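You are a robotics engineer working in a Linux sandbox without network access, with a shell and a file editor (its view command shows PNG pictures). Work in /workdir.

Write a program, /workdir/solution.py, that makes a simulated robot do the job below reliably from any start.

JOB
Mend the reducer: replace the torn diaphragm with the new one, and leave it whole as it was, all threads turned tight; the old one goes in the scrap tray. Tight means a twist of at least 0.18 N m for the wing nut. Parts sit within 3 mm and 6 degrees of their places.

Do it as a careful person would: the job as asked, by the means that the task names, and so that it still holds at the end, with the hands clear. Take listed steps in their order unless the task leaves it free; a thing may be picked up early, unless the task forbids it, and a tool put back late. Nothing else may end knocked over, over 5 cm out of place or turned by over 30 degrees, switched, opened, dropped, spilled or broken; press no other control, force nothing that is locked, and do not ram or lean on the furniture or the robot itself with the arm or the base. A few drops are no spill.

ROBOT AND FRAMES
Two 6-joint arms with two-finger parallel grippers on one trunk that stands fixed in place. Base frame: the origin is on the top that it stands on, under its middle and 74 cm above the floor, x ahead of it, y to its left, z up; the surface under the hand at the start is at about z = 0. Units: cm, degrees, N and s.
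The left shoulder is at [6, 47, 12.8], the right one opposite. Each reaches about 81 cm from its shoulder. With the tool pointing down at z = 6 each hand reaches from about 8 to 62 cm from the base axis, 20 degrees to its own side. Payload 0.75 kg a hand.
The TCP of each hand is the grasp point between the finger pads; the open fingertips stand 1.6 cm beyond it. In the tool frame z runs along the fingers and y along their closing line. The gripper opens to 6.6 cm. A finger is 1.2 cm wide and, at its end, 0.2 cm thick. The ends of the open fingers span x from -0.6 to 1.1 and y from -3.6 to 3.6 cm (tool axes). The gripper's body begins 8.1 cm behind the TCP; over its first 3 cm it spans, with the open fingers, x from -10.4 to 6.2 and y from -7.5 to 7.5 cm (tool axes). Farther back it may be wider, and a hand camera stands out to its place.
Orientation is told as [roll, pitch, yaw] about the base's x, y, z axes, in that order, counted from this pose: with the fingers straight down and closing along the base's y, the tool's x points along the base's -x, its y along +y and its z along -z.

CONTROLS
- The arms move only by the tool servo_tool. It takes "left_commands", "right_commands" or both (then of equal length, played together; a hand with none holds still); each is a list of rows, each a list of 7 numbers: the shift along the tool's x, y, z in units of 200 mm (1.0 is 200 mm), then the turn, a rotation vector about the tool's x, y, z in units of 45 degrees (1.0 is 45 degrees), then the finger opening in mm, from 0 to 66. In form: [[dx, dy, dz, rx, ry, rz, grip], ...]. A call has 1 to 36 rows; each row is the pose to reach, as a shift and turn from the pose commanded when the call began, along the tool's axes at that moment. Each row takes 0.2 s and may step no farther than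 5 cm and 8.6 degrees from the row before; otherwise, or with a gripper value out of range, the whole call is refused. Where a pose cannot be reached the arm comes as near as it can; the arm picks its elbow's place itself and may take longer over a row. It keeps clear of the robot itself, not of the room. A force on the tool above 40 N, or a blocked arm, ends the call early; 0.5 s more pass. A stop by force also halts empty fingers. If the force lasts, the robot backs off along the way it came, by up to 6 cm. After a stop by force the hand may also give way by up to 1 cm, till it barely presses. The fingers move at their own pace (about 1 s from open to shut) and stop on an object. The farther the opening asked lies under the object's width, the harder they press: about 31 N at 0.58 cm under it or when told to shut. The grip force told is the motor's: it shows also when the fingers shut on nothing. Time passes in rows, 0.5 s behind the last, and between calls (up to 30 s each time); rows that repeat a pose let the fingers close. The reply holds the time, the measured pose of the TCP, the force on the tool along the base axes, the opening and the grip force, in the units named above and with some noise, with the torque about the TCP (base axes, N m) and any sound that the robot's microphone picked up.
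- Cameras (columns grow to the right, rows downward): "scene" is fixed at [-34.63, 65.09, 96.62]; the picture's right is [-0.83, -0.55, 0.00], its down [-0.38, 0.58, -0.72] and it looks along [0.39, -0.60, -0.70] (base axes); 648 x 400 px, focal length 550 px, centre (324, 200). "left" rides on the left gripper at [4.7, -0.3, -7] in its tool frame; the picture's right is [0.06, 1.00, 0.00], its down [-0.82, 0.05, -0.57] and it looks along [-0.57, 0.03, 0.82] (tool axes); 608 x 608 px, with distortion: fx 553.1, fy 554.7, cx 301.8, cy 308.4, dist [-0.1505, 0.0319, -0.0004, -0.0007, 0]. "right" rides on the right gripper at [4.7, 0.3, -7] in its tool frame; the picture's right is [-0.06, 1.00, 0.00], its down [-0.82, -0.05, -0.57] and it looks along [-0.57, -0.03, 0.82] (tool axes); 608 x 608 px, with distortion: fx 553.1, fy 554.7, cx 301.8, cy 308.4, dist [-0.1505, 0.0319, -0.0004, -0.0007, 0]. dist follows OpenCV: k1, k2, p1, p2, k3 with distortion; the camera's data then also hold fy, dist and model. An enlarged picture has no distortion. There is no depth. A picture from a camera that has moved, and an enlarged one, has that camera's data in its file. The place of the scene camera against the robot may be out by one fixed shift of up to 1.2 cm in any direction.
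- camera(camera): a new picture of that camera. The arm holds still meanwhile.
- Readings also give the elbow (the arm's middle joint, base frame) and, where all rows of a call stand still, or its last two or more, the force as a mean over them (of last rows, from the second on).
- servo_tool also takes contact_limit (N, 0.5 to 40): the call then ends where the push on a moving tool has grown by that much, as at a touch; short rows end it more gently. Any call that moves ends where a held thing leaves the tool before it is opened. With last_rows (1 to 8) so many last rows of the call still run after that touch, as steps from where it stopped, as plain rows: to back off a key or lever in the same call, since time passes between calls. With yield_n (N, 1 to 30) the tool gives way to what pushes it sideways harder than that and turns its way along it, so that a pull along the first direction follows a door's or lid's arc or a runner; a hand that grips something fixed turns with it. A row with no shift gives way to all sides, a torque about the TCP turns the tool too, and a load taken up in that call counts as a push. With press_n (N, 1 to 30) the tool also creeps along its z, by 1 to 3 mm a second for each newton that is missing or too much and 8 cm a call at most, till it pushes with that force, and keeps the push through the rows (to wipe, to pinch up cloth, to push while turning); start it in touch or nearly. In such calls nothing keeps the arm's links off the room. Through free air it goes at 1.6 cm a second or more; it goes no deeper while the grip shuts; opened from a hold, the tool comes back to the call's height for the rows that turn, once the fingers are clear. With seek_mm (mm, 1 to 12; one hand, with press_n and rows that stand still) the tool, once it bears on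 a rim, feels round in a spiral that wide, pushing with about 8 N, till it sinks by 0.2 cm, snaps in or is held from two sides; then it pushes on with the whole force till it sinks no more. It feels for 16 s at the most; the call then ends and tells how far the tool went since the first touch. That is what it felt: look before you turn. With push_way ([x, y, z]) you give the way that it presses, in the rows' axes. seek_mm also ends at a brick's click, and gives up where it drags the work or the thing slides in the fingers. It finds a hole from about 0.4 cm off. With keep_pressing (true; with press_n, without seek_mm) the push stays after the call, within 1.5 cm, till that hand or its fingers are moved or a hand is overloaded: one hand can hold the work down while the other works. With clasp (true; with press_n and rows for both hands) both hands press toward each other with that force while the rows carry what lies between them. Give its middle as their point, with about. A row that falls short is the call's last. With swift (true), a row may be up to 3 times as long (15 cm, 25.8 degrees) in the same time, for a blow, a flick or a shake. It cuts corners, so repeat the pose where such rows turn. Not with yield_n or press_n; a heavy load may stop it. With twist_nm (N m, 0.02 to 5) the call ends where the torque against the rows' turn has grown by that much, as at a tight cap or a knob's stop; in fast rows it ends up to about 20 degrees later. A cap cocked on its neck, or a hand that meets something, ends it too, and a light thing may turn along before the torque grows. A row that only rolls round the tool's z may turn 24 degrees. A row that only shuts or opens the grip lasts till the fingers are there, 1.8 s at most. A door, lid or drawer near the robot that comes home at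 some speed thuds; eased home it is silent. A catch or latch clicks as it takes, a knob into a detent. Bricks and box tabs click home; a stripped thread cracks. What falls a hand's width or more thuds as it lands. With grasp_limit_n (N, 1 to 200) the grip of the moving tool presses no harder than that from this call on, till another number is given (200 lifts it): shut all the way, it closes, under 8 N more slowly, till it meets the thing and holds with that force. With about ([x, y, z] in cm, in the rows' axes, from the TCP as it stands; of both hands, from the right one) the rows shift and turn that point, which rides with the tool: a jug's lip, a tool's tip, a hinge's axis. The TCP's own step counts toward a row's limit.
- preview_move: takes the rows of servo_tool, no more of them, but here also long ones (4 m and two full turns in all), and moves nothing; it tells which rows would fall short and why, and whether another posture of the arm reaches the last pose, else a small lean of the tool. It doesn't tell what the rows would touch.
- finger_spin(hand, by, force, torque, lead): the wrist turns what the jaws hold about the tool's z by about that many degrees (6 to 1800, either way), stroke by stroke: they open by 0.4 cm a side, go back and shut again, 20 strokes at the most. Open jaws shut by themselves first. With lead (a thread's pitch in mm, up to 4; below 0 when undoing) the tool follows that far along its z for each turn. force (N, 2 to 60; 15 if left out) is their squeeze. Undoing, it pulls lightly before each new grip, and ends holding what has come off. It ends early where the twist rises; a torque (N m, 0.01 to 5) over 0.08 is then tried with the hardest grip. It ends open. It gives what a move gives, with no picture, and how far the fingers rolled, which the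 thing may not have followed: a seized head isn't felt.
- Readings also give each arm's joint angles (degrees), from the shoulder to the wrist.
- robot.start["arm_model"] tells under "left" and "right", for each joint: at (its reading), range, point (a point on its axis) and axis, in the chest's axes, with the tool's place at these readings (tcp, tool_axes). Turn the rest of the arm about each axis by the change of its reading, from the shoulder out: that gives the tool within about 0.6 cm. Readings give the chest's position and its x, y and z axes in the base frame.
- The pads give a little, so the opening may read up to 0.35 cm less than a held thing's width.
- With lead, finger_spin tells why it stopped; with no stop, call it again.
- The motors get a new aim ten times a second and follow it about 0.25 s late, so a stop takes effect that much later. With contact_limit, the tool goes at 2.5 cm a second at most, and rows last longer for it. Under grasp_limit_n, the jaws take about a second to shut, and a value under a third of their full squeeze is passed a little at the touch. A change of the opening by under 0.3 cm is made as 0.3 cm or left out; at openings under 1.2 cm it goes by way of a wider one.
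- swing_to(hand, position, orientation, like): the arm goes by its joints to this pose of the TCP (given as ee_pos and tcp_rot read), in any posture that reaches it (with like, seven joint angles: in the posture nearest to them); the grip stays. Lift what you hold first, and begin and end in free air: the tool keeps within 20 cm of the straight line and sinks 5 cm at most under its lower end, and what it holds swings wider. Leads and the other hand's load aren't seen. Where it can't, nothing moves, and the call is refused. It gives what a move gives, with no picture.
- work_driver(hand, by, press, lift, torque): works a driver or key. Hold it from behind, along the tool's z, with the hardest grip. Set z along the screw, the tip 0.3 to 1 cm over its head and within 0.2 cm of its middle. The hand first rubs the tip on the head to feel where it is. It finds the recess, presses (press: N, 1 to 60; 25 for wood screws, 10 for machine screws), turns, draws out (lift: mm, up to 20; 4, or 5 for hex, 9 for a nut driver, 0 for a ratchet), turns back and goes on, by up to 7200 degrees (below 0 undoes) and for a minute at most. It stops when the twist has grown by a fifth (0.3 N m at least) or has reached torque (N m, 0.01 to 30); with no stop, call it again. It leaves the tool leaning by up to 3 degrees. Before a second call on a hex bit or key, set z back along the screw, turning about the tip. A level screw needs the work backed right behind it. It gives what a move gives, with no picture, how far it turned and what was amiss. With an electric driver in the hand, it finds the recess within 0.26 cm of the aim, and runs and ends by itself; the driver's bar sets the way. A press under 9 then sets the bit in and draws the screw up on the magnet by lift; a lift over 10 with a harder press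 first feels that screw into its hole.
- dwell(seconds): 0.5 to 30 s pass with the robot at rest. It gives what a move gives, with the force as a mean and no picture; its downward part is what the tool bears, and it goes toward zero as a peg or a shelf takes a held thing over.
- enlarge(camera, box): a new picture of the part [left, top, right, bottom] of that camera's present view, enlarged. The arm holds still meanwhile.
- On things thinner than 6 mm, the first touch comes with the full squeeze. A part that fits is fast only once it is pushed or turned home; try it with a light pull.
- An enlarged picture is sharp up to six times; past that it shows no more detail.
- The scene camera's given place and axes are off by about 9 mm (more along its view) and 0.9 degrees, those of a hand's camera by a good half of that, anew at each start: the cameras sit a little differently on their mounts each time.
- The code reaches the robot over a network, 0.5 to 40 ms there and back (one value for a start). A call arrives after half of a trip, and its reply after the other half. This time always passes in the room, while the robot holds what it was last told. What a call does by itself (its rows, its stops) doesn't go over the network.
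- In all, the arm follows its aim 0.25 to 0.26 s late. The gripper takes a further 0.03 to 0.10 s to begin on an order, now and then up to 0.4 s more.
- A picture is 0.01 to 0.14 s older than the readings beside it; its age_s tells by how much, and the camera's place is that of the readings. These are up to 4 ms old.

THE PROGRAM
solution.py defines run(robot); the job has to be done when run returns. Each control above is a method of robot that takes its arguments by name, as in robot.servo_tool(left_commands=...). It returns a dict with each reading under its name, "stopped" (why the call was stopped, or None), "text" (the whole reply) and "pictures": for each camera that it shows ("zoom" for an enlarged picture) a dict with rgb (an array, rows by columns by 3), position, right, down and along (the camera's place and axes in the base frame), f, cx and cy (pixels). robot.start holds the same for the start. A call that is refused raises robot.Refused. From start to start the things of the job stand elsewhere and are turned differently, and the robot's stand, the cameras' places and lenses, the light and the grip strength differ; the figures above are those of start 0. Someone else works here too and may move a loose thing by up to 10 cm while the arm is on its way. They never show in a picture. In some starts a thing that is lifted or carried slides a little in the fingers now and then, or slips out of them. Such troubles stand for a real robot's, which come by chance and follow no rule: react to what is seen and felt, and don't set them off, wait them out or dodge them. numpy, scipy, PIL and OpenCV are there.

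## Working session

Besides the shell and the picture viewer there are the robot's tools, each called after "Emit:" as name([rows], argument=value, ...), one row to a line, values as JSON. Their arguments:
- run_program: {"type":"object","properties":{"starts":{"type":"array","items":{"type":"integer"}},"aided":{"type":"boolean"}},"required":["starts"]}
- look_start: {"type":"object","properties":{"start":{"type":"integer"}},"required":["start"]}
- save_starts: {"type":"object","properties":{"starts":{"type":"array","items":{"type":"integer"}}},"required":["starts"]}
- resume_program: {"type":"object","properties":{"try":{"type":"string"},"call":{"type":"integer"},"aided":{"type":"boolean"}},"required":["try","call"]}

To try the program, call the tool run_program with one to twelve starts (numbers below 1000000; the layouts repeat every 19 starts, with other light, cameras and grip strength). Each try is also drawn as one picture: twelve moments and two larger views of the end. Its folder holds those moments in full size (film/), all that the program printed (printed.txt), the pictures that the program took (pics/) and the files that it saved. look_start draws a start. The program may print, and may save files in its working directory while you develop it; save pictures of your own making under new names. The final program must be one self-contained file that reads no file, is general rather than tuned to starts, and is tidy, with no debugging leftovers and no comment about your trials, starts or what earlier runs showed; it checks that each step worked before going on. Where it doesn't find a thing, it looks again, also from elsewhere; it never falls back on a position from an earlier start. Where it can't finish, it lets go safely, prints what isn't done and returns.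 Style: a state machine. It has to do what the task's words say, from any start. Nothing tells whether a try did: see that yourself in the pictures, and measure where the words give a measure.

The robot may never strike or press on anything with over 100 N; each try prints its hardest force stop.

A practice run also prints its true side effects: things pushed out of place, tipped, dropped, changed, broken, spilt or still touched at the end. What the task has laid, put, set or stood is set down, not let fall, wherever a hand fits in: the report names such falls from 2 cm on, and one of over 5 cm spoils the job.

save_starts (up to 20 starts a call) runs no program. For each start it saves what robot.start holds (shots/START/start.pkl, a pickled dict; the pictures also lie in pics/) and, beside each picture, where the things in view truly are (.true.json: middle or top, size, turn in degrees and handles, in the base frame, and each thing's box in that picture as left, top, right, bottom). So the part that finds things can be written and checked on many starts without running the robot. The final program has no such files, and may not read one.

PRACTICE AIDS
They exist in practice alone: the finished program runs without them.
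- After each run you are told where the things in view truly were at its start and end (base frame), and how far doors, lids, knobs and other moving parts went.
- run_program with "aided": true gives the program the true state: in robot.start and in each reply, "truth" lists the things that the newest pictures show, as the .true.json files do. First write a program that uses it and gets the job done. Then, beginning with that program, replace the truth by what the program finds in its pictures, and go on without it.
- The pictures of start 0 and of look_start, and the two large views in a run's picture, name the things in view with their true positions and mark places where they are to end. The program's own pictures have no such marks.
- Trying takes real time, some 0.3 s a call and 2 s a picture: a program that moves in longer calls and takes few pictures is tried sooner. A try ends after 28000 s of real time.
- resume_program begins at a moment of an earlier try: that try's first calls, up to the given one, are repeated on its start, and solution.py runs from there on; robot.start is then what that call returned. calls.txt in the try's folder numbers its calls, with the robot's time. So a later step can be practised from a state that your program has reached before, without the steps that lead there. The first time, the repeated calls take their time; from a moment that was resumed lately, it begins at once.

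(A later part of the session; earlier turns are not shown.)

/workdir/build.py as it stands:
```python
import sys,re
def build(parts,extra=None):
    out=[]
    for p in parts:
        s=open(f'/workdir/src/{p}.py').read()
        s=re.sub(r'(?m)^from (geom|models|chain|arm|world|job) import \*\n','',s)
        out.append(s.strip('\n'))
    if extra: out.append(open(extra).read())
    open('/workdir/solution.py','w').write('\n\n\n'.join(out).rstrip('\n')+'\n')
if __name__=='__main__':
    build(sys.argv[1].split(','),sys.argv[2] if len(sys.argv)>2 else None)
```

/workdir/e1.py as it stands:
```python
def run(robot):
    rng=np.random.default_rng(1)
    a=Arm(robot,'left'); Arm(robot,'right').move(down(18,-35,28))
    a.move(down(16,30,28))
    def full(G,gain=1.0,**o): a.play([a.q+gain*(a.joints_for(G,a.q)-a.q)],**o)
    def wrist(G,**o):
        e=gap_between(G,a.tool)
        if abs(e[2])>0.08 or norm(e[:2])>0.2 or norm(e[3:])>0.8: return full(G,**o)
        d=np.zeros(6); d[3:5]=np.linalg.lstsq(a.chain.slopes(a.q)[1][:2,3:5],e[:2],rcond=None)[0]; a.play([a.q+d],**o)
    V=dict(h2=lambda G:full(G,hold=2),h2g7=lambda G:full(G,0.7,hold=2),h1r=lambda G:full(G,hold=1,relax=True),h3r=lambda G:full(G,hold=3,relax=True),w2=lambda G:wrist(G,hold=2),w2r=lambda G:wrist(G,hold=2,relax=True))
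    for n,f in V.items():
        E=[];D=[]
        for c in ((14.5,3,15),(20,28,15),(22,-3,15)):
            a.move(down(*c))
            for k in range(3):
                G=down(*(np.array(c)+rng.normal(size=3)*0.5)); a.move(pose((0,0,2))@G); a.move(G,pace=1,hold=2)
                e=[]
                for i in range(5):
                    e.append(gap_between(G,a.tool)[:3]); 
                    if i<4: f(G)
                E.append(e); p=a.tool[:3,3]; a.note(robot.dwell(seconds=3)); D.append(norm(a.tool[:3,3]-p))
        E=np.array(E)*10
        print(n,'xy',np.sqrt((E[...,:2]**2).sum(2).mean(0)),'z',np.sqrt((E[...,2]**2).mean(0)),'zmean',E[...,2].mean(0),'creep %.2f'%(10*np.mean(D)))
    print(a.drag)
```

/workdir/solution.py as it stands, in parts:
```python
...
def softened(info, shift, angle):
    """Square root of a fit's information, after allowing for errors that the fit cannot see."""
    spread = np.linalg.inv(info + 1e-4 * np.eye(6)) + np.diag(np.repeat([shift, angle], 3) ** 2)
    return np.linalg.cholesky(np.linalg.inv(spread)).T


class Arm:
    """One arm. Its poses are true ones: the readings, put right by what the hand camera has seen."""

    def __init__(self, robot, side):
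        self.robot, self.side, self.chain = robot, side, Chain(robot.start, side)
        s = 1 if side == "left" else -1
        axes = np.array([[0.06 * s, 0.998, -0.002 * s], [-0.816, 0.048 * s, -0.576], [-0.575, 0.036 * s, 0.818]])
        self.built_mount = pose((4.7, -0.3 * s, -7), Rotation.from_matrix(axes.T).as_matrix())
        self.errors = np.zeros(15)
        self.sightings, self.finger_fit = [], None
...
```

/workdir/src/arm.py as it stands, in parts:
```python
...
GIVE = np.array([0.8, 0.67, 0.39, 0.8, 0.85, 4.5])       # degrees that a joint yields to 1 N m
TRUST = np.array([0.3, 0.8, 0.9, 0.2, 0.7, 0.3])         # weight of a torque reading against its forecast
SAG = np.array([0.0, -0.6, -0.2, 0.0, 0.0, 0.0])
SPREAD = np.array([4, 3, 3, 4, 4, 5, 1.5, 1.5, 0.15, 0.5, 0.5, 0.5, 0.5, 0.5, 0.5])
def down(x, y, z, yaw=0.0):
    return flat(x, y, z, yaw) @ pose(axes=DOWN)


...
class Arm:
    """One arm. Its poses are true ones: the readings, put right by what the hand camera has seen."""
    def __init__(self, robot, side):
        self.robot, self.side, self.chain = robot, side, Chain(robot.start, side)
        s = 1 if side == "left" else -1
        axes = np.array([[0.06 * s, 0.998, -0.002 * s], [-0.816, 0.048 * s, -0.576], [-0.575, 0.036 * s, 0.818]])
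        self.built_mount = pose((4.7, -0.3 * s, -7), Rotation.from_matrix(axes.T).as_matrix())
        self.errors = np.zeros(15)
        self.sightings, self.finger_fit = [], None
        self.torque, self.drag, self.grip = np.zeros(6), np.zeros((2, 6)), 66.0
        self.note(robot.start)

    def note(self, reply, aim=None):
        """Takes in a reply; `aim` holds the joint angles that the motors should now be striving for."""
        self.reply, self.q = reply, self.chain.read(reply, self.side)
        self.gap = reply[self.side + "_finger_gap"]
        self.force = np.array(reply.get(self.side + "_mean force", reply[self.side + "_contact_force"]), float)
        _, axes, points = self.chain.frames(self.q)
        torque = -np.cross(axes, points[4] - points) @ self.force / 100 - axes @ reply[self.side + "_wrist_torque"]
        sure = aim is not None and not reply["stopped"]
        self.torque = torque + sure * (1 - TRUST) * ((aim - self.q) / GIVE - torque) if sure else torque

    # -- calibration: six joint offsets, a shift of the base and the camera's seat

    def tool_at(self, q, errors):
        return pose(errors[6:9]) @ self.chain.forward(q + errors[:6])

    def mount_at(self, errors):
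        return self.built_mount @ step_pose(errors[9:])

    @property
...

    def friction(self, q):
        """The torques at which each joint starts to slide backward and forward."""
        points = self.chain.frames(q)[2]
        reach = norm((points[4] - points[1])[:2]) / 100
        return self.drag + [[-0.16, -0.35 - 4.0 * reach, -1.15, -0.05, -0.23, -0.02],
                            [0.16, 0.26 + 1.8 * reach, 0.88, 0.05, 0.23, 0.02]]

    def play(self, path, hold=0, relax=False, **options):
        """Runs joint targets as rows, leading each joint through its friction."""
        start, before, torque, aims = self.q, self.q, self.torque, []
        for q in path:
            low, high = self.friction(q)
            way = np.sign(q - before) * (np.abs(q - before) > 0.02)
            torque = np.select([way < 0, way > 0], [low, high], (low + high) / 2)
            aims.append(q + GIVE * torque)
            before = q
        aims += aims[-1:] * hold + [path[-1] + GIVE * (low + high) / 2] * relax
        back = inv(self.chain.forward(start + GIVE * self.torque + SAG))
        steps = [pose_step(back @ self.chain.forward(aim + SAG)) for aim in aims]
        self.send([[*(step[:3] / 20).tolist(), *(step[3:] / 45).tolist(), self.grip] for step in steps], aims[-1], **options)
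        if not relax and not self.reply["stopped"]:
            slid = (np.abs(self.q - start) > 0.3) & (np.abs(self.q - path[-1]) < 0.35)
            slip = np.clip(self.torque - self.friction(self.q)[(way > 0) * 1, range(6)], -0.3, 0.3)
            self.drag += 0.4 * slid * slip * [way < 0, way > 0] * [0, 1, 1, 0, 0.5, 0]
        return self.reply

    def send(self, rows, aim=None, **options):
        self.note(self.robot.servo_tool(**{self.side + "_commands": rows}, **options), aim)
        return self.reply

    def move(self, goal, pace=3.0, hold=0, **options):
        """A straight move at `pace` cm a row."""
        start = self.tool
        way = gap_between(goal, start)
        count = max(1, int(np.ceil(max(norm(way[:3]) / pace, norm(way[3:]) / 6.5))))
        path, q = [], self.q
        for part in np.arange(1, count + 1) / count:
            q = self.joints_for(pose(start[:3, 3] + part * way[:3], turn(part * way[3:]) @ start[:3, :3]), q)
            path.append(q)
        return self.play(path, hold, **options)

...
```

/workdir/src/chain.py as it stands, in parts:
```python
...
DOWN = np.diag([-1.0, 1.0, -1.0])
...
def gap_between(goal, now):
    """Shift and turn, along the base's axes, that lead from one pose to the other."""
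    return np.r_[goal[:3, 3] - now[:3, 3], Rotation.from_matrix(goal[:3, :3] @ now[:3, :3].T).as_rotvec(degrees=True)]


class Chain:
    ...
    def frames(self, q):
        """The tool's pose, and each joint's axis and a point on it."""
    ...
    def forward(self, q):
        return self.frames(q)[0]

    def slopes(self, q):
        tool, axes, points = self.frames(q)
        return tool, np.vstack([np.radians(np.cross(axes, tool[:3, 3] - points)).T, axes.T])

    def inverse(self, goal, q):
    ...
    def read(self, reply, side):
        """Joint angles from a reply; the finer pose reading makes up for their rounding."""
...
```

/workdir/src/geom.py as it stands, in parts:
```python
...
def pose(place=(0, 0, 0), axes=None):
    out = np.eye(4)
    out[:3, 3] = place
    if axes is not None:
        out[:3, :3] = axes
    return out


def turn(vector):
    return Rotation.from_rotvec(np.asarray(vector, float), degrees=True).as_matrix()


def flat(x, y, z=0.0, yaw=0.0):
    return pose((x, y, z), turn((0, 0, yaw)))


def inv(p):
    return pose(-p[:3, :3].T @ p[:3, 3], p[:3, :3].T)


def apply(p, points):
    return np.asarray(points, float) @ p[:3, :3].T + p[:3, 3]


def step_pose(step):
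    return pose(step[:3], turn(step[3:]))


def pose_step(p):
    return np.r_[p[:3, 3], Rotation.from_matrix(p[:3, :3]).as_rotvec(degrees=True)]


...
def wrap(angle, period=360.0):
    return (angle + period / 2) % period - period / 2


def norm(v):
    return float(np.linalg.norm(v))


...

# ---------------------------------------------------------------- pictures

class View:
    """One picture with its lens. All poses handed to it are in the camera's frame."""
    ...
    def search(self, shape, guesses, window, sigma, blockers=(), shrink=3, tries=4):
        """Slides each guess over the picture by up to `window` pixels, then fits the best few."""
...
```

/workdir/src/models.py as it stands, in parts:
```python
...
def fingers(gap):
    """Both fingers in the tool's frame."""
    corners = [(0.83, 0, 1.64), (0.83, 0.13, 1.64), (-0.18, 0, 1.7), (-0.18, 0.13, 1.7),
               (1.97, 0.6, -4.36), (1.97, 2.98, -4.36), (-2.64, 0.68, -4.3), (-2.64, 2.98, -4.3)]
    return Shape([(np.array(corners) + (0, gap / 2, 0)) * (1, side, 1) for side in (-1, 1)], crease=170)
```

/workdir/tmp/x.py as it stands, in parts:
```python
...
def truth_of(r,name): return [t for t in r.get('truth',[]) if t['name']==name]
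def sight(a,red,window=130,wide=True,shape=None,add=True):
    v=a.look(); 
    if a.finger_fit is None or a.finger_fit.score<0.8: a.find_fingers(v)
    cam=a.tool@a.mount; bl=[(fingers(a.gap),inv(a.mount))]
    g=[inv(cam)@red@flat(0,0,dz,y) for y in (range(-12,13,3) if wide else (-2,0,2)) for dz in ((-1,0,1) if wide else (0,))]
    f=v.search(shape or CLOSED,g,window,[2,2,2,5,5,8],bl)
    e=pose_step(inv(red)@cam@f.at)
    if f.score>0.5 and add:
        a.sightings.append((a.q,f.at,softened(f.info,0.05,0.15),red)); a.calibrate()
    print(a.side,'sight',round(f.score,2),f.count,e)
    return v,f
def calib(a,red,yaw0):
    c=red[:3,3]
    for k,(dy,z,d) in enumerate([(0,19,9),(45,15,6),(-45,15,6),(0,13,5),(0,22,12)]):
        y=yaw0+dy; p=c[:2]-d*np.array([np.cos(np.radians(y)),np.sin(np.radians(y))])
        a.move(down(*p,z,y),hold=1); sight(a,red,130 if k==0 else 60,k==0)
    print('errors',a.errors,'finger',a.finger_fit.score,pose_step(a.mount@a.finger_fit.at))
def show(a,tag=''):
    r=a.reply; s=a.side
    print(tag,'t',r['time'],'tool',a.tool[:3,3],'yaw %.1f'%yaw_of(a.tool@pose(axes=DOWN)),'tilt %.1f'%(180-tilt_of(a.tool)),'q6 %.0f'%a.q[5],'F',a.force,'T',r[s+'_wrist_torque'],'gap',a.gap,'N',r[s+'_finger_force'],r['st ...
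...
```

```bash
cd /workdir && python3 - <<'EOF'
s=open('src/arm.py').read()
s=s.replace('''    def play(self, path, hold=0, relax=False, **options):''','''    def play(self, path, hold=0, relax=False, shake=(), **options):''')
s=s.replace('''        aims += aims[-1:] * hold + [path[-1] + GIVE * (low + high) / 2] * relax
''','''        roll = np.eye(6)[5]
        aims += [aims[-1] + s * roll for s in shake] + aims[-1:] * hold
        if relax:
            rest = path[-1] + GIVE * (low + high) / 2
            aims += [rest + s * roll for s in shake] + [rest] * relax
''')
s=s.replace("norm(way[3:]) / 6.5","norm(way[3:]) / 5.5")
open('src/arm.py','w').write(s)
s=open('e1.py').read()
a=s.index('    V=dict'); b=s.index('    for n,f in V')
s=s[:a]+'''    V=dict(f1=lambda G:full(G,hold=2,shake=(1.5,)),f2=lambda G:full(G,hold=2,shake=(1,-1)),f4=lambda G:full(G,hold=2,shake=(1,-1,1,-1)),f2r=lambda G:full(G,hold=1,shake=(1,-1),relax=3),
      w1=lambda G:wrist(G,hold=2,shake=(1.5,)),w2=lambda G:wrist(G,hold=2,shake=(1,-1)),w2r=lambda G:wrist(G,hold=1,shake=(1,-1),relax=3))
'''+s[b:]
open('e1.py','w').write(s)
EOF
cat xlib.py e1.py > tmp/x.py; python3 build.py geom,models,chain,arm tmp/x.py
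```

```text
(no output)
```

Emit:
run_program(starts=[0,7], aided=true)

```text
start 0: the program ran to its end; ended at 844 s after 464 calls; force stops 0; side effects: none; picture: runs/016_start0/film.png
truly, at the start (base frame, cm): new diaphragm middle [22.4, 20.3, 1.1], turned 78.0 degrees; reducer cover middle [14.5, 4.0, 7.1], turned -90.0 degrees; wing nut middle [14.5, 10.6, 6.5], turned -90.0 degrees; wing nut middle [14.5, -2.6, 6.5], turned -90.0 degrees; scrap top [14.5, -27.0, 0.4], turned -90.0 degrees; leaflet middle [43.0, -0.9, 13.3], turned -89.0 degrees; scrap tray middle [14.5, -27.0, 1.4], turned -90.0 degrees
truly, at the end (base frame, cm): new diaphragm middle [22.4, 20.3, 1.1], turned 78.0 degrees; reducer cover middle [14.5, 4.0, 7.1], turned -90.0 degrees; wing nut middle [14.5, 10.6, 6.5], turned -90.0 degrees; wing nut middle [14.5, -2.6, 6.5], turned -90.0 degrees; scrap top [14.5, -27.0, 0.4], turned -90.0 degrees; leaflet middle [43.0, -0.9, 13.3], turned -89.0 degrees; scrap tray middle [14.5, -27.0, 1.4], turned -90.0 degrees
f1 xy [1.62 1.26 1.18 0.97 0.76] z [1.74 0.87 1.56 1.02 1.51] zmean [-1.12 -0.24 -0.41  0.19 -0.98] creep 0.64
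f2 xy [1.26 1.39 1.15 1.08 1.42] z [2.76 2.   1.33 1.61 2.83] zmean [-2.09 -0.09 -0.6  -0.47  0.66] creep 0.75
f4 xy [1.4  0.82 1.   1.15 1.14] z [2.79 1.19 1.52 1.13 1.52] zmean [-2.42  0.27 -0.42  0.41 -0.23] creep 0.99
f2r xy [1.33 1.01 0.7  0.58 0.93] z [2.43 1.07 0.95 1.72 0.83] zmean [-1.72 -0.09 -0.37 -0.8   0.25] creep 0.50
w1 xy [1.35 0.71 0.97 0.8  0.81] z [1.64 1.34 0.95 0.78 1.26] zmean [-0.53  0.56  0.47  0.23 -0.34] creep 0.64
w2 xy [1.36 0.97 0.98 0.87 0.64] z [3.08 1.36 1.14 1.13 1.29] zmean [-2.7   0.51 -0.71 -0.08 -0.24] creep 0.68
w2r xy [1.65 0.95 0.68 0.69 0.81] z [2.69 1.38 1.11 1.22 0.67] zmean [-2.21 -0.1  -0.52  0.37  0.13] creep 0.45
[[ 0.    0.2   0.34  0.    0.02  0.  ]
 [ 0.   -0.25 -0.25  0.   -0.01  0.  ]]

start 7: the program ran to its end; ended at 845 s after 464 calls; force stops 0; side effects: none; picture: runs/016_start7/film.png
truly, at the start (base frame, cm): new diaphragm middle [15.2, 23.0, 1.1], turned 162.0 degrees; reducer cover middle [14.5, 4.0, 7.1], turned -90.0 degrees; wing nut middle [14.5, 10.6, 6.5], turned -90.0 degrees; wing nut middle [14.5, -2.6, 6.5], turned -90.0 degrees; scrap top [14.5, -27.0, 0.4], turned -90.0 degrees; leaflet middle [46.3, 9.2, 13.3], turned -96.0 degrees; scrap tray middle [14.5, -27.0, 1.4], turned -90.0 degrees
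truly, at the end (base frame, cm): new diaphragm middle [15.2, 23.0, 1.1], turned 162.0 degrees; reducer cover middle [14.5, 4.0, 7.1], turned -90.0 degrees; wing nut middle [14.5, 10.6, 6.5], turned -90.0 degrees; wing nut middle [14.5, -2.6, 6.5], turned -90.0 degrees; scrap top [14.5, -27.0, 0.4], turned -90.0 degrees; scrap tray middle [14.5, -27.0, 1.4], turned -90.0 degrees; leaflet middle [46.3, 9.2, 13.3], turned -96.0 degrees
f1 xy [1.2  1.24 1.12 1.57 1.68] z [2.16 1.05 1.06 1.38 1.39] zmean [-1.68 -0.44  0.15  0.46 -0.16] creep 0.70
f2 xy [1.53 1.24 1.07 0.83 0.9 ] z [2.82 1.11 1.53 2.11 1.71] zmean [-2.7  -0.29  0.28 -0.48 -0.67] creep 0.66
f4 xy [1.52 1.01 1.27 1.12 0.85] z [3.14 1.26 1.58 1.95 1.11] zmean [-2.65 -0.07  0.07 -0.36 -0.19] creep 0.66
f2r xy [1.28 1.32 0.64 0.85 0.75] z [3.57 2.25 1.07 0.69 0.79] zmean [-2.89 -0.46 -0.8  -0.32  0.11] creep 0.50
w1 xy [1.6  0.9  0.77 0.64 0.71] z [1.08 0.92 0.62 1.26 0.88] zmean [-0.81  0.34 -0.26  0.02  0.13] creep 0.62
w2 xy [1.08 0.94 1.55 1.14 0.73] z [3.17 1.36 1.41 1.69 1.44] zmean [-2.4   0.5   0.72 -0.2   0.72] creep 0.67
w2r xy [1.13 0.99 0.89 1.   0.61] z [1.95 2.31 0.63 0.37 1.  ] zmean [-0.59  0.77  0.44  0.28 -0.22] creep 0.44
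[[ 0.    0.21  0.22  0.    0.02  0.  ]
 [ 0.    0.05  0.27  0.   -0.05  0.  ]]
```

```bash
cd /workdir && python3 - <<'EOF'
s=open('src/arm.py').read()
s=s.replace('''TRUST = np.array([0.3, 0.8, 0.9, 0.2, 0.7, 0.3])         # weight of a torque reading against its forecast
''','')
s=s.replace("self.torque, self.drag, self.grip = np.zeros(6), np.zeros((2, 6)), 66.0","self.grip = 66.0")
a=s.index('    def note('); b=s.index('    # -- calibration')
s=s[:a]+'''    def note(self, reply):
        self.reply, self.q = reply, self.chain.read(reply, self.side)
        self.gap = reply[self.side + "_finger_gap"]
        self.force = np.array(reply.get(self.side + "_mean force", reply[self.side + "_contact_force"]), float)
        _, axes, points = self.chain.frames(self.q)
        self.torque = -np.cross(axes, points[4] - points) @ self.force / 100 - axes @ reply[self.side + "_wrist_torque"]

'''+s[b:]
a=s.index('    def friction('); b=s.index('    def move(')
s=s[:a]+'''    def friction(self, q):
        """The torques at which each joint starts to slide backward and forward."""
        points = self.chain.frames(q)[2]
        reach = norm((points[4] - points[1])[:2]) / 100
        return UNDER * np.array([[-0.16, -0.35 - 4.0 * reach, -1.15, -0.05, -0.23, -0.02],
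                                 [0.16, 0.26 + 1.8 * reach, 0.88, 0.05, 0.23, 0.02]])

    def play(self, path, hold=0, shake=(), **options):
        """Runs joint targets as rows, leading each joint through its friction."""
        start, before, torque, aims = self.q, self.q, self.torque, []
        for q in path:
            low, high = self.friction(q)
            way = np.sign(q - before) * (np.abs(q - before) > 0.01)
            torque = np.select([way < 0, way > 0], [low, high], np.clip(torque, low, high))
            aims.append(q + GIVE * torque)
            before = q
        aims += [aims[-1] + s * np.eye(6)[5] for s in shake] + aims[-1:] * hold
        back = inv(self.chain.forward(start + GIVE * self.torque + SAG))
        steps = [pose_step(back @ self.chain.forward(aim + SAG)) for aim in aims]
        self.send([[*(step[:3] / 20).tolist(), *(step[3:] / 45).tolist(), self.grip] for step in steps], **options)
        slid = (self.q - start) * way > 0.06
        expected = np.where(slid, torque, np.clip((aims[-1] - self.q) / GIVE, low, high))
        self.torque = np.where(np.abs(expected - self.torque) < DOUBT, expected, self.torque)
        return self.reply

    def send(self, rows, **options):
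        self.note(self.robot.servo_tool(**{self.side + "_commands": rows}, **options))
        return self.reply

'''+s[b:]
s=s.replace("SAG = np","UNDER = 0.9\nDOUBT = np.array([0.6, 0.8, 0.6, 0.2, 0.2, 0.1])\nSAG = np")
open('src/arm.py','w').write(s)
EOF
cat > e1.py <<'EOF'
def run(robot):
    global UNDER
    rng=np.random.default_rng(1)
    a=Arm(robot,'left'); Arm(robot,'right').move(down(18,-35,28))
    a.move(down(16,30,28))
    def sink(G,dz,gain,wrist=True,**o):
        T=a.tool; e=gap_between(G,T); J=a.chain.slopes(a.q)[1]
        d=np.linalg.solve(J,[0,0,-dz,0,0,e[5]])
        if wrist: d[3:5]+=gain*np.linalg.lstsq(J[:2,3:5],e[:2],rcond=None)[0]
        else: d+=gain*np.linalg.solve(J,np.r_[e[:2],0,e[3:5],0])
        a.play([a.q+d],**o)
    U=lambda w:np.array([.9,.9,.9,w,w,.9])
    V=[(U(.9),dict(gain=.8,hold=1)),(U(.3),dict(gain=.8,hold=1)),(U(.9),dict(gain=.8,hold=1,shake=(1.5,))),(U(.3),dict(gain=.8,hold=1,shake=(1.5,))),(U(.6),dict(gain=.5,hold=1,shake=(1,-1))),(U(.6),dict(gain=.8,hold=1,wrist=False)),(U(.6),dict(gain=.8,hold=1,wrist=False,shake=(1.5,)))]
    for UNDER,o in V:
        E=[];T=[]
        for c in ((14.5,3,15),(20,28,15),(22,-3,15)):
            a.move(down(*c))
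            for k in range(2):
                G=down(*(np.array(c)+rng.normal(size=3)*0.5)); a.move(pose((0,0,4))@G); a.move(pose((0,0,1.6))@G,pace=1,hold=1)
                e=[]
                for i in range(9):
                    e.append(gap_between(G,a.tool)[:3]); 
                    if i<8: sink(G,0.2,**o)
                E.append(e); T.append(norm(gap_between(G,a.tool)[3:]))
        E=np.array(E)*10; dz=np.diff(E[...,2],axis=1)
        print(UNDER[3],o,'\n  xy',np.sqrt((E[...,:2]**2).sum(2).mean(0)),'late',np.sqrt((E[:,3:,:2]**2).mean((0,1))),'dz %.2f~%.2f'%(dz.mean(),dz.std()),'tilt %.1f'%max(T))
EOF
cat xlib.py e1.py > tmp/x.py; python3 build.py geom,models,chain,arm tmp/x.py
```

```text
(no output)
```

Emit:
run_program(starts=[0,7], aided=true)

```text
start 0: the program ran to its end; ended at 504 s after 443 calls; force stops 0; side effects: none; picture: runs/017_start0/film.png
truly, at the start (base frame, cm): new diaphragm middle [22.4, 20.3, 1.1], turned 78.0 degrees; reducer cover middle [14.5, 4.0, 7.1], turned -90.0 degrees; wing nut middle [14.5, 10.6, 6.5], turned -90.0 degrees; wing nut middle [14.5, -2.6, 6.5], turned -90.0 degrees; scrap top [14.5, -27.0, 0.4], turned -90.0 degrees; leaflet middle [43.0, -0.9, 13.3], turned -89.0 degrees; scrap tray middle [14.5, -27.0, 1.4], turned -90.0 degrees
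truly, at the end (base frame, cm): new diaphragm middle [22.4, 20.3, 1.1], turned 78.0 degrees; reducer cover middle [14.5, 4.0, 7.1], turned -90.0 degrees; wing nut middle [14.5, 10.6, 6.5], turned -90.0 degrees; wing nut middle [14.5, -2.6, 6.5], turned -90.0 degrees; scrap top [14.5, -27.0, 0.4], turned -90.0 degrees; leaflet middle [43.0, -0.9, 13.3], turned -89.0 degrees; scrap tray middle [14.5, -27.0, 1.4], turned -90.0 degrees
0.9 {'gain': 0.8, 'hold': 1} 
  xy [1.59 1.22 0.8  0.6  0.75 0.72 0.84 0.7  0.78] late [0.48 0.55] dz 2.04~1.22 tilt 1.8
0.3 {'gain': 0.8, 'hold': 1} 
  xy [2.28 1.13 0.69 1.11 0.45 0.37 0.76 0.69 0.58] late [0.43 0.55] dz 2.15~0.84 tilt 1.2
0.9 {'gain': 0.8, 'hold': 1, 'shake': (1.5,)} 
  xy [1.48 1.15 1.55 0.88 1.16 1.1  1.14 0.6  0.97] late [0.67 0.74] dz 2.50~1.44 tilt 1.9
0.3 {'gain': 0.8, 'hold': 1, 'shake': (1.5,)} 
  xy [2.15 1.27 1.08 1.07 0.76 0.95 1.12 1.93 0.55] late [0.77 0.84] dz 2.60~1.72 tilt 1.6
0.6 {'gain': 0.5, 'hold': 1, 'shake': (1, -1)} 
  xy [1.4  2.   1.08 0.89 0.63 0.88 1.33 0.7  1.05] late [0.54 0.77] dz 2.32~1.56 tilt 1.0
0.6 {'gain': 0.8, 'hold': 1, 'wrist': False} 
  xy [1.17 0.96 0.87 0.78 0.82 0.66 1.   1.86 1.47] late [1.05 0.53] dz 2.04~1.22 tilt 0.5
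0.6 {'gain': 0.8, 'hold': 1, 'wrist': False, 'shake': (1.5,)} 
  xy [1.87 1.33 1.14 1.2  0.92 0.63 2.1  0.98 0.72] late [0.99 0.67] dz 2.63~1.66 tilt 0.4

start 7: the program ran to its end; ended at 502 s after 443 calls; force stops 0; side effects: none; picture: runs/017_start7/film.png
truly, at the start (base frame, cm): new diaphragm middle [15.2, 23.0, 1.1], turned 162.0 degrees; reducer cover middle [14.5, 4.0, 7.1], turned -90.0 degrees; wing nut middle [14.5, 10.6, 6.5], turned -90.0 degrees; wing nut middle [14.5, -2.6, 6.5], turned -90.0 degrees; scrap top [14.5, -27.0, 0.4], turned -90.0 degrees; leaflet middle [46.3, 9.2, 13.3], turned -96.0 degrees; scrap tray middle [14.5, -27.0, 1.4], turned -90.0 degrees
truly, at the end (base frame, cm): new diaphragm middle [15.2, 23.0, 1.1], turned 162.0 degrees; reducer cover middle [14.5, 4.0, 7.1], turned -90.0 degrees; wing nut middle [14.5, 10.6, 6.5], turned -90.0 degrees; wing nut middle [14.5, -2.6, 6.5], turned -90.0 degrees; scrap top [14.5, -27.0, 0.4], turned -90.0 degrees; leaflet middle [46.3, 9.2, 13.3], turned -96.0 degrees; scrap tray middle [14.5, -27.0, 1.4], turned -90.0 degrees
0.9 {'gain': 0.8, 'hold': 1} 
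  xy [1.53 0.95 1.   0.84 0.6  0.58 1.1  1.17 1.16] late [0.66 0.67] dz 2.03~1.25 tilt 1.0
0.3 {'gain': 0.8, 'hold': 1} 
  xy [1.61 1.02 0.81 0.58 0.56 0.4  0.52 0.7  0.42] late [0.34 0.42] dz 2.20~1.06 tilt 0.7
0.9 {'gain': 0.8, 'hold': 1, 'shake': (1.5,)} 
  xy [1.93 0.99 0.81 0.77 0.74 0.51 0.68 0.56 0.53] late [0.42 0.48] dz 2.23~1.16 tilt 0.9
0.3 {'gain': 0.8, 'hold': 1, 'shake': (1.5,)} 
  xy [0.98 0.91 0.68 0.78 0.91 0.91 0.71 0.94 2.12] late [0.86 0.78] dz 2.13~1.23 tilt 1.1
0.6 {'gain': 0.5, 'hold': 1, 'shake': (1, -1)} 
  xy [2.6  1.51 1.42 0.83 0.55 1.37 1.03 0.59 0.64] late [0.69 0.55] dz 2.27~1.39 tilt 0.9
0.6 {'gain': 0.8, 'hold': 1, 'wrist': False} 
  xy [1.3  0.71 0.78 1.05 1.48 1.42 0.72 0.61 0.46] late [0.84 0.6 ] dz 2.18~1.07 tilt 0.3
0.6 {'gain': 0.8, 'hold': 1, 'wrist': False, 'shake': (1.5,)} 
  xy [2.03 1.39 0.69 0.8  0.82 0.66 0.67 0.62 0.79] late [0.45 0.58] dz 2.45~1.56 tilt 0.6
```

```bash
cd /workdir && cat > src/arm.py <<'EOF'
from chain import *
from models import *

GIVE = np.array([0.8, 0.67, 0.39, 0.8, 0.85, 4.5])      # degrees that each joint yields to 1 N m
DOUBT = np.array([0.6, 0.8, 0.6, 0.2, 0.2, 0.1])        # N m by which a torque reading may stray
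SAG = np.array([0.0, -0.6, -0.2, 0.0, 0.0, 0.0])        # degrees from the joints' rest to their command
SPREAD = np.array([4, 3, 3, 4, 4, 5, 1.5, 1.5, 0.15, 0.5, 0.5, 0.5, 0.5, 0.5, 0.5])
TIP = 1.7                                               # the fingertips beyond the TCP


def down(x, y, z, yaw=0.0, lean=0.0):
    """The tool pointing down with its camera looking toward `yaw`, the fingertips leaning that way."""
    return flat(x, y, z, yaw) @ pose(axes=DOWN @ turn((0, -lean, 0)))


def heading(tool):
    return np.degrees(np.arctan2(-tool[0, 1], tool[1, 1]))


def raised(p, height):
    return pose((0, 0, height)) @ p


def softened(info, shift, angle):
    """Square root of a fit's information, after allowing for errors that the fit cannot see."""
    spread = np.linalg.inv(info + 1e-4 * np.eye(6)) + np.diag(np.repeat([shift, angle], 3) ** 2)
    return np.linalg.cholesky(np.linalg.inv(spread)).T


class Arm:
    """One arm. Its poses are true ones: the readings, put right by what the hand camera has seen."""

    def __init__(self, robot, side):
        self.robot, self.side, self.chain = robot, side, Chain(robot.start, side)
        self.sign = s = 1 if side == "left" else -1
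        self.base = self.chain.points[0, :2]
        axes = np.array([[0.06 * s, 0.998, -0.002 * s], [-0.816, 0.048 * s, -0.576], [-0.575, 0.036 * s, 0.818]])
        self.built_mount = pose((4.7, -0.3 * s, -7), Rotation.from_matrix(axes.T).as_matrix())
        self.errors = np.zeros(15)
        self.sightings, self.finger_fit = [], None
        self.grip = 66.0
        self.held = self.hold = None
        self.note(robot.start)

    def note(self, reply):
        self.reply, self.q = reply, self.chain.read(reply, self.side)
        self.gap = reply[self.side + "_finger_gap"]
        self.force = np.array(reply.get(self.side + "_mean force", reply[self.side + "_contact_force"]), float)
        _, axes, points = self.chain.frames(self.q)
        self.torque = -np.cross(axes, points[4] - points) @ self.force / 100 - axes @ reply[self.side + "_wrist_torque"]

    # -- calibration: six joint offsets, a shift of the base and the camera's seat

    def tool_at(self, q, errors):
        return pose(errors[6:9]) @ self.chain.forward(q + errors[:6])

    def mount_at(self, errors):
        return self.built_mount @ step_pose(errors[9:])

    @property
    def tool(self):
        return self.tool_at(self.q, self.errors)

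    @property
    def mount(self):
        return self.mount_at(self.errors)

    @property
    def camera(self):
        return self.tool @ self.mount

    def calibrate(self):
        def misses(errors):
            mount, out = self.mount_at(errors), [errors / SPREAD]
            if self.finger_fit is not None:
                out.append(softened(self.finger_fit.info, 0.03, 1.0) @ pose_step(inv(mount @ self.finger_fit.at)))
            for q, seen, weight, place in self.sightings:
                out.append(weight @ pose_step(inv(self.tool_at(q, errors) @ mount @ seen) @ place))
            return np.concatenate(out)

        self.errors = least_squares(misses, self.errors, x_scale=SPREAD, loss="soft_l1", f_scale=2.0, max_nfev=12).x

    def look(self):
        view = View(self.robot.camera(camera=self.side)["pictures"][self.side])
        if self.gap > 3.5 and self.held is None and (self.finger_fit is None or self.finger_fit.score < 0.8):
            guesses = [inv(self.built_mount @ pose((0, 0, d))) for d in np.arange(-1.2, 1.3, 0.3)]
            fit = view.search(fingers(self.gap), guesses, 80, [0.5, 0.5, 0.5, 1, 1, 1], tries=6)
            if fit.score > (self.finger_fit.score if self.finger_fit else 0.7):
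                self.finger_fit = fit
                self.calibrate()
        return view

    # -- reach

    def joints_for(self, goal, near):
        return self.chain.inverse(pose(-self.errors[6:9]) @ goal, near + self.errors[:6]) - self.errors[:6]

    def bearing(self, place):
        """The yaw at which the wrist stands in the middle of its range over a place."""
        x, y = np.asarray(place)[:2] - self.base
        return np.degrees(np.arctan2(y, x))

    def solve(self, goal):
        """The joint angles for a pose, or None where the arm doesn't reach it."""
        bearing = self.bearing(goal[:, 3])
        q = self.joints_for(goal, [-self.sign * bearing, 0, 100, 0, 80, wrap(heading(goal) - bearing)])
        low, high = self.chain.range.T
        inside = (q > low + [3, 3, 15, 3, 3, 3]).all() and (q < high - 3).all()
        return q if inside and norm(gap_between(goal, self.tool_at(q, self.errors))) < 0.05 else None

    # -- motion

    def friction(self, q):
        """A little less than the torques at which each joint starts to slide backward and forward."""
        points = self.chain.frames(q)[2]
        reach = norm((points[4] - points[1])[:2]) / 100
        return np.array([[-0.14, -0.3 - 3.6 * reach, -1.05, -0.015, -0.07, -0.02],
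                         [0.14, 0.23 + 1.6 * reach, 0.8, 0.015, 0.07, 0.02]])

    def send(self, rows, **options):
        self.note(self.robot.servo_tool(**{self.side + "_commands": rows}, **options))
        return self.reply["stopped"]

    def play(self, path, hold=1, **options):
        """Runs joint targets as rows, leading each joint through its friction."""
        start, before, torque, aims = self.q, self.q, self.torque, [self.q + GIVE * self.torque]
        for q in path:
            low, high = self.friction(q)
            way = np.sign(q - before) * (np.abs(q - before) > 0.01)
            torque = np.select([way < 0, way > 0], [low, high], np.clip(torque, low, high))
            aim = q + GIVE * torque
            step = gap_between(self.chain.forward(aim), self.chain.forward(aims[-1]))
            aims += list(np.linspace(aims[-1], aim, 2 + int(max(norm(step[:3]) / 4.6, norm(step[3:]) / 8.2)))[1:])
            before = q
        back = inv(self.chain.forward(aims[0] + SAG))
        steps = [pose_step(back @ self.chain.forward(aim + SAG)) for aim in aims[1:] + aims[-1:] * hold]
        stopped = self.send([[*(s[:3] / 20).tolist(), *(s[3:] / 45).tolist(), self.grip] for s in steps], **options)
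        expected = np.where((self.q - start) * way > 0.06, torque, np.clip((aims[-1] - self.q) / GIVE, low, high))
        self.torque = np.where(np.abs(expected - self.torque) < DOUBT, expected, self.torque)
        return stopped

    def move(self, goal, pace=2.5):
        """A straight move at `pace` cm a row; tells why it stopped, if it did."""
        end = self.solve(goal)
        if end is None:
            return "out of reach"
        while True:
            start = self.tool[:3, 3]
            count = 1 + int(max(norm(goal[:3, 3] - start) / pace, (abs(end - self.q)[[0, 4, 5]]).sum() / 7.5))
            path = []
            for part in np.arange(1, min(count, 22) + 1) / count:
                q = self.q + part * (end - self.q)
                path.append(self.joints_for(pose(start + part * (goal[:3, 3] - start), self.tool_at(q, self.errors)[:3, :3]), q))
            stopped = self.play(path)
            if stopped or count <= 22:
                return stopped

    def trim(self, goal, sink=0.0):
        """Sinks by the big joints, which so keep their way of sliding, and steers sideways by the wrist."""
        way, slopes = gap_between(goal, self.tool), self.chain.slopes(self.q + self.errors[:6])[1]
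        change = np.linalg.solve(slopes, [0, 0, -sink, 0, 0, way[5]])
        change[3:5] += 0.8 * np.linalg.lstsq(slopes[:2, 3:5], way[:2], rcond=None)[0]
        return self.play([self.q + change])

    def settle(self, goal, close=0.12, high=0.2, tries=4):
        """Corrects with all joints until the tool is near the goal."""
        for _ in range(tries):
            way = gap_between(goal, self.tool)
            if norm(way[:2]) < close and abs(way[2]) < high and norm(way[3:]) < 0.8:
                return True
            if abs(way[2]) < high and norm(way[:2]) < 0.2 and norm(way[3:]) < 0.6:
                self.trim(goal)
            else:
                self.play([self.q + 0.85 * (self.joints_for(goal, self.q) - self.q)])
        return False

    def descend(self, goal, step=0.3):
        """Goes straight down to the goal, or until the tool bears on something; tells how high it stays."""
        stalled = 0
        while stalled < 3:
            height = self.tool[2, 3] - goal[2, 3]
            if height < 0.07:
                break
            sink = min(step, max(0.7 * height, 0.1))
            if self.trim(goal, sink):
                break
            stalled = stalled + 1 if self.tool[2, 3] - goal[2, 3] > height - 0.15 * sink else 0
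        return self.tool[2, 3] - goal[2, 3]

    def relax(self):
        """Takes the strain off the joints, so that they neither press nor creep."""
        middle = self.friction(self.q).mean(0)
        step = pose_step(inv(self.chain.forward(self.q + GIVE * self.torque + SAG))
                         @ self.chain.forward(self.q + GIVE * middle + SAG))
        self.send([[*(step[:3] / 20 * k).tolist(), *(step[3:] / 45 * k).tolist(), self.grip] for k in (0.5, 1, 1, 1)])

    def set_grip(self, width, **options):
        self.grip = float(np.clip(10 * width, 0, 66))
        return self.send([[0, 0, 0, 0, 0, 0, self.grip]] * 3, **options)

    def roll(self, angle, pace=20.0, sink=0.0, hold=0, **options):
        """Turns the hand about its own axis; a positive angle is counter-clockwise, seen from above."""
        count = max(1, int(np.ceil(abs(angle) / pace)))
        rows = [[0, 0, sink / 20 * k / count, 0, 0, -angle / 45 * k / count, self.grip] for k in range(1, count + 1)]
        return self.send(rows + rows[-1:] * hold, **options)
EOF
python3 - <<'EOF'
import sys,pickle; sys.path.insert(0,'/workdir/src')
from arm import *
class R: start=pickle.load(open('/workdir/shots/0/start.pkl','rb'))
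np.set_printoptions(suppress=True,linewidth=200,precision=2)
for side in ('left','right'):
    a=Arm(R,side); print(a.q,a.base,a.chain.axes[0],a.chain.range.T)
    for g in (down(14.5,4,8,0),down(14.5,4,8,-80),down(14.5,4,8,80),down(14.5,14,8,80),down(14.5,14,12,80,15),down(14.5,14,12,80,25),down(6.6,33.5,2,0),down(6.6,38,2,0),down(26,50*a.sign,25,0)):
        print(heading(g),a.solve(g))
EOF
```

```text
[49.84  4.61 81.5  -0.02 94.49 49.8 ] [ 5.99 47.03] [ 0.  0. -1.] [[-175. -104.    2. -175. -105. -175.]
 [ 175.   70.  178.  175.  126.  175.]]
-0.0 [78.8  20.17 91.23  0.05 68.6  78.74]
-80.0 [78.82 20.18 91.22  0.01 68.64 -1.23]
80.0 [ 78.81  20.15  91.26   0.02  68.54 158.76]
80.0 [ 75.55   3.53 115.19   0.03  61.23 155.49]
80.0 [ 78.7    9.15 100.71  -5.4   84.13 159.87]
80.0 [ 80.33  15.32  94.29  -8.18  94.   161.42]
-0.0 [ 87.4  -27.68 159.93   0.07  47.74  87.31]
-0.0 [ 86.11 -41.77 166.71   0.06  55.06  86.03]
-0.0 [ -8.43 -29.52 113.55  -0.    96.01  -8.47]
[ 53.83  28.98  45.73  -0.04 106.14  53.79] [  5.99 -46.97] [0. 0. 1.] [[-175. -104.    2. -175. -105. -175.]
 [ 175.   70.  178.  175.  126.  175.]]
-0.0 [80.51 35.44 65.77  0.05 78.8  80.46]
-80.0 None
80.0 [80.51 35.47 65.71  0.   78.87  0.47]
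80.0 None
80.0 [82.23 49.18 34.35 -0.58 81.53  2.2 ]
80.0 [82.37 38.25 56.68 -1.15 60.14  2.68]
-0.0 None
-0.0 None
-0.0 [ -8.63 -29.48 113.51  -0.01  96.01  -8.67]
```

```bash
cd /workdir && sed -i 's/0, 80, wrap(heading(goal) - bearing)\])/0, 80, self.sign * wrap(heading(goal) - bearing)])/' src/arm.py && cat > e3.py <<'EOF'
def T(robot,cam,name):
    r=robot.camera(camera=cam); return [(t['centre'],t['yaw'],t['tilt'],t['foot_top_z']) for t in truth_of(r,name)]
def unscrew(robot,a,red,s,spot):
    p=apply(red,(0,s*6.6,0)); b=a.bearing(p); y0=-90 if a.sign>0 else 90
    if a.sign<0: y0=-90 if wrap(-90-b)>-170 and wrap(-90-b)<-20 else 90
    y0=b-110+wrap(90-(b-110),180)
    a.grip=22.
    a.move(down(*a.tool[:2,3],14,heading(a.tool))); print(a.move(down(p[0],p[1],14,y0))); a.move(down(p[0],p[1],10,y0))
    v,f=sight(a,red,40,False); p=apply(a.camera@f.at,(0,s*6.6,0))
    G=down(p[0],p[1],p[2]+5.95+TIP,y0); a.settle(raised(G,1.8),0.2,0.4); print(a.descend(G,0.4)); a.relax(); a.set_grip(0); show(a,'clamp')
    for k in range(4): a.roll(10,hold=2); print(a.reply[a.side+'_wrist_torque'][2],end=' ')
    a.roll(160); show(a,'first')
    a.set_grip(2.2); H=raised(G,0.65); H=down(*H[:3,3],heading(a.tool)); a.settle(H,0.15,0.15)
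    y1=heading(a.tool)
    for k in range(13):
        a.set_grip(4.1); a.roll(-200); a.settle(down(*H[:3,3],y1-200),0.15,0.2,2); a.set_grip(1.3); a.roll(200)
        if a.reply['stopped']: print(k,a.reply['stopped'])
    show(a,'spun'); print(T(robot,a.side,'wing nut'))
    a.set_grip(2.2); a.roll(-20); a.settle(down(*H[:3,3],y1-20),0.1,0.12); a.set_grip(0); show(a,'hold')
    y=heading(a.tool)
    a.move(down(p[0],p[1],H[2,3]+2.2,y),0.4); show(a,'lift'); print(T(robot,a.side,'wing nut'))
    y=a.bearing(spot)
    a.move(down(*spot,H[2,3]+2.2,y)); a.move(down(*spot,3.5,y)); a.settle(down(*spot,3.3,y),0.3,0.4); print(a.descend(down(*spot,1.7,y))); show(a,'down'); a.relax(); a.set_grip(3); a.move(down(*spot,6,y),1); print(T(robot,a.side,'wing nut'))
def views(a,target,name,log,zs=((14,5),(10,2)),dys=(0,60,-60,120)):
    for dy in dys:
        for z,d in zs:
            y=a.bearing(target)+dy; p=np.array(target[:2])-d*np.array([np.cos(np.radians(y)),np.sin(np.radians(y))])
            a.move(down(*a.tool[:2,3],15,heading(a.tool))); 
            if a.move(down(*p,15,y)): continue
            a.move(down(*p,z,y)); r=a.robot.camera(camera=a.side)
            log.append(dict(name=name,pic=r['pictures'][a.side],cam=a.camera,mount=a.mount,gap=a.gap,truth=r['truth']))
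def run(robot):
    c=truth_of(robot.start,'reducer cover')[0]['centre']; red=flat(c[0],c[1]); log=[]
    a=Arm(robot,'left'); b=Arm(robot,'right')
    b.move(down(18,-35,28)); a.move(down(18,30,28))
    calib(a,red,-70)
    unscrew(robot,a,red,1,(4,18)); 
    unscrew(robot,a,red,-1,(4,25))
    a.grip=50.; a.move(down(*a.tool[:2,3],14,heading(a.tool))); a.move(down(c[0],c[1],14,0)); a.move(down(c[0],c[1],12,0))
    v,f=sight(a,red,40,False); p=apply(a.camera@f.at,(0,0,0))
    G=down(p[0],p[1],p[2]+7.7+TIP,0); a.settle(raised(G,2),0.2,0.4); print(a.descend(G,0.4)); a.relax(); a.set_grip(0); show(a,'knob')
    def keep(n): 
        r=robot.camera(camera='left'); log.append(dict(name=n,pic=r['pictures']['left'],cam=a.camera,mount=a.mount,gap=a.gap,truth=r['truth'])); print(n,[(t['centre'],t['yaw'],t['tilt']) for t in truth_of(r,'reducer cover')])
    keep('held0'); a.move(raised(G,3.2),0.4); show(a,'lifted'); keep('held1')
    a.move(down(14,30,13,0)); keep('held2'); a.move(down(14,30,6,0)); a.settle(down(14,30,5.5,0),0.3,0.4); print(a.descend(down(14,30,4.0,0))); show(a,'down'); a.relax(); a.set_grip(6.6); a.move(down(14,30,10,0),1)
    views(a,(14,30),'cover',log,((14,7),(8,3)),(0,60,-60))
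    views(a,c,'old',log,((16,6),(11,3)),(0,60,-60))
    a.grip=30.; a.move(down(*a.tool[:2,3],14,heading(a.tool))); a.move(down(c[0],c[1],12,-80)); 
    print([(t['name'],t['centre'],t['foot_top_z'],t['size']) for t in log[-1]['truth'] if 'centre' in t])
    G=down(p[0],p[1],p[2]+5.9+TIP,-80); a.move(raised(G,2)); a.settle(raised(G,2),0.2,0.4); print(a.descend(G,0.4)); a.relax(); a.set_grip(0); show(a,'pin'); keep('dheld0')
    a.move(raised(G,3.5),0.5); keep('dheld1'); a.move(down(20,-7,11.1,-80)); keep('dheld2')
    a.move(down(25,12,11.1,-80)); a.move(down(25,11,4,-80)); print(a.descend(down(25,11,2.4,-80))); show(a,'down'); a.relax(); a.set_grip(6.6); a.move(down(25,11,10,-80),1)
    views(a,c,'open',log,((16,6),(11,3)),(0,60,-60))
    views(a,(25,11),'torn',log,((12,6),(6,2)),(0,-60))
    pickle.dump(log,open('log.pkl','wb'))
EOF
sed -i 's/,hold=1); sight/); sight/; s/    if a.finger_fit is None or a.finger_fit.score<0.8: a.find_fingers(v)//' xlib.py
cat xlib.py e3.py > tmp/x.py; python3 build.py geom,models,chain,arm tmp/x.py
```

```text
(no output)
```

Emit:
run_program(starts=[0], aided=true)

```text
start 0: the program ran to its end; ended at 532 s after 377 calls; force stops 3, the hardest at 63 N; side effects: none; picture: runs/018_start0/film.png
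truly, at the start (base frame, cm): new diaphragm middle [22.4, 20.3, 1.1], turned 78.0 degrees; reducer cover middle [14.5, 4.0, 7.1], turned -90.0 degrees; wing nut middle [14.5, 10.6, 6.5], turned -90.0 degrees; wing nut middle [14.5, -2.6, 6.5], turned -90.0 degrees; scrap top [14.5, -27.0, 0.4], turned -90.0 degrees; leaflet middle [43.0, -0.9, 13.3], turned -89.0 degrees; scrap tray middle [14.5, -27.0, 1.4], turned -90.0 degrees
truly, at the end (base frame, cm): new diaphragm middle [22.4, 20.3, 1.1], turned 78.0 degrees; reducer cover middle [13.1, 4.2, 7.2], turned -103.0 degrees; wing nut middle [14.5, 10.6, 7.0], turned 91.0 degrees; wing nut middle [4.0, 24.9, 0.9], turned -97.0 degrees; torn diaphragm middle [14.5, 4.0, 5.7], turned -90.0 degrees; scrap top [14.5, -27.0, 0.4], turned -90.0 degrees; leaflet middle [43.0, -0.9, 13.3], turned -89.0 degrees; scrap tray middle [14.5, -27.0, 1.4], turned -90.0 degrees
31.3 None
-0.1 -0.14 -0.02 -0.08 first t 209.6 tool [14.5  -2.67  7.67] yaw 96.9 tilt 1.2 q6 175 F [-2.4  1.2 -0.1] T [-0.08, -0.19, 0.02] gap 1.28 N 31.8 None
6 stopped in row 10 (left hand): the held thing left the tool; the commanded pose is now the measured one
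spun t 333.7 tool [14.49 -2.61  8.51] yaw 95.5 tilt 0.2 q6 175 F [-1.2  2.7 -0.3] T [-0.08, -0.08, -0.02] gap 1.28 N 0.4 None
[([14.5, 10.6, 7.0], 92.0, 0, [6.2, 7.9]), ([14.5, -2.6, 7.1], 73.0, 0, [6.2, 8.0])]
hold t 340.7 tool [14.5  -2.53  8.26] yaw 76.8 tilt 0.2 q6 156 F [  2.64 -12.51   0.13] T [0.27, -0.03, 0.0] gap 1.28 N 31.1 None
lift t 342.6 tool [14.51 -2.67 10.32] yaw 76.8 tilt 0.1 q6 156 F [ 0.  -0.5 -4.6] T [-0.19, -0.08, -0.03] gap 1.28 N 31.1 None
[([14.5, 10.6, 7.0], 92.0, 0, [6.2, 7.9]), ([14.5, -2.8, 9.1], 77.0, 0, [8.3, 10.0])]
0.24533551822050326
down t 358.9 tool [ 3.96 24.9   1.95] yaw -95.3 tilt 0.8 q6 -0 F [-0.1  0.3  8.9] T [0.37, 0.07, 0.0] gap 1.28 N 31.0 None
[([14.5, 10.6, 7.0], 92.0, 0, [6.2, 7.9]), ([4.0, 24.9, 0.9], -97.0, 0, [0.0, 1.7])]
left sight 0.42 779 [ 0.05  0.02  0.04 -0.38  0.19 -0.56]
-0.0077367009899891315
knob t 378.3 tool [14.51  4.03  9.47] yaw 0.0 tilt 0.9 q6 77 F [-0.94  4.61 -0.58] T [-0.08, 0.03, 0.0] gap 3.16 N 31.3 None
held0 [([14.6, 4.1, 7.1], -90.0, 0)]
lifted t 380.6 tool [14.61  4.42 11.36] yaw 0.1 tilt 1.8 q6 77 F [ -0.2   5.9 -17.6] T [-0.5, -0.03, 0.01] gap 3.28 N 31.0 None
held1 [([14.7, 4.3, 8.5], -90.0, 8)]
held2 [([14.2, 4.9, 9.3], -95.0, 18)]
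0.001475519509249068
down t 392.0 tool [14.02 30.16  4.  ] yaw 0.1 tilt 0.7 q6 62 F [-1.5 -0.4  5.3] T [0.24, 0.09, 0.03] gap 0.0 N 24.3 None
[('new diaphragm', [22.4, 20.3, 1.1], [0.0, 2.1], [8.4, 8.4, 2.1]), ('reducer cover', [12.8, 4.3, 7.3], [4.8, 9.8], [15.0, 10.4, 4.2]), ('wing nut', [14.5, 10.6, 7.0], [6.2, 7.9], [3.2, 1.4, 1.7]), ('wing nut', [4.0, 24.9, 0.9], [0.0, 1.7], [3.2, 1.4, 1.7]), ('torn diaphragm', [14.5, 4.0, 5.7], [4.6, 6.7], [8.4, 8.4, 2.1]), ('leaflet', [43.0, -0.9, 13.3], [0.0, 26.5], [42.0, 19.3, 26.5]), ('scrap tray', [14.5, -27.0, 1.4], [0.0, 2.8], [15.0, 13.0, 2.8])]
3.4438071341230065
pin t 470.8 tool [14.53  3.7  11.15] yaw -80.1 tilt 3.1 q6 -2 F [ 1.07 -4.02 -1.73] T [0.22, 0.04, -0.03] gap 0.0 N 23.9 None
dheld0 [([13.1, 4.2, 7.2], -103.0, 2)]
dheld1 [([13.1, 4.2, 7.2], -103.0, 2)]
dheld2 [([13.1, 4.2, 7.2], -103.0, 2)]
0.04406773801040709
down t 482.7 tool [24.98 10.98  2.44] yaw -80.0 tilt 0.8 q6 -19 F [ 0.  -0.5  3.4] T [0.2, 0.15, 0.02] gap 0.0 N 24.0 None
```

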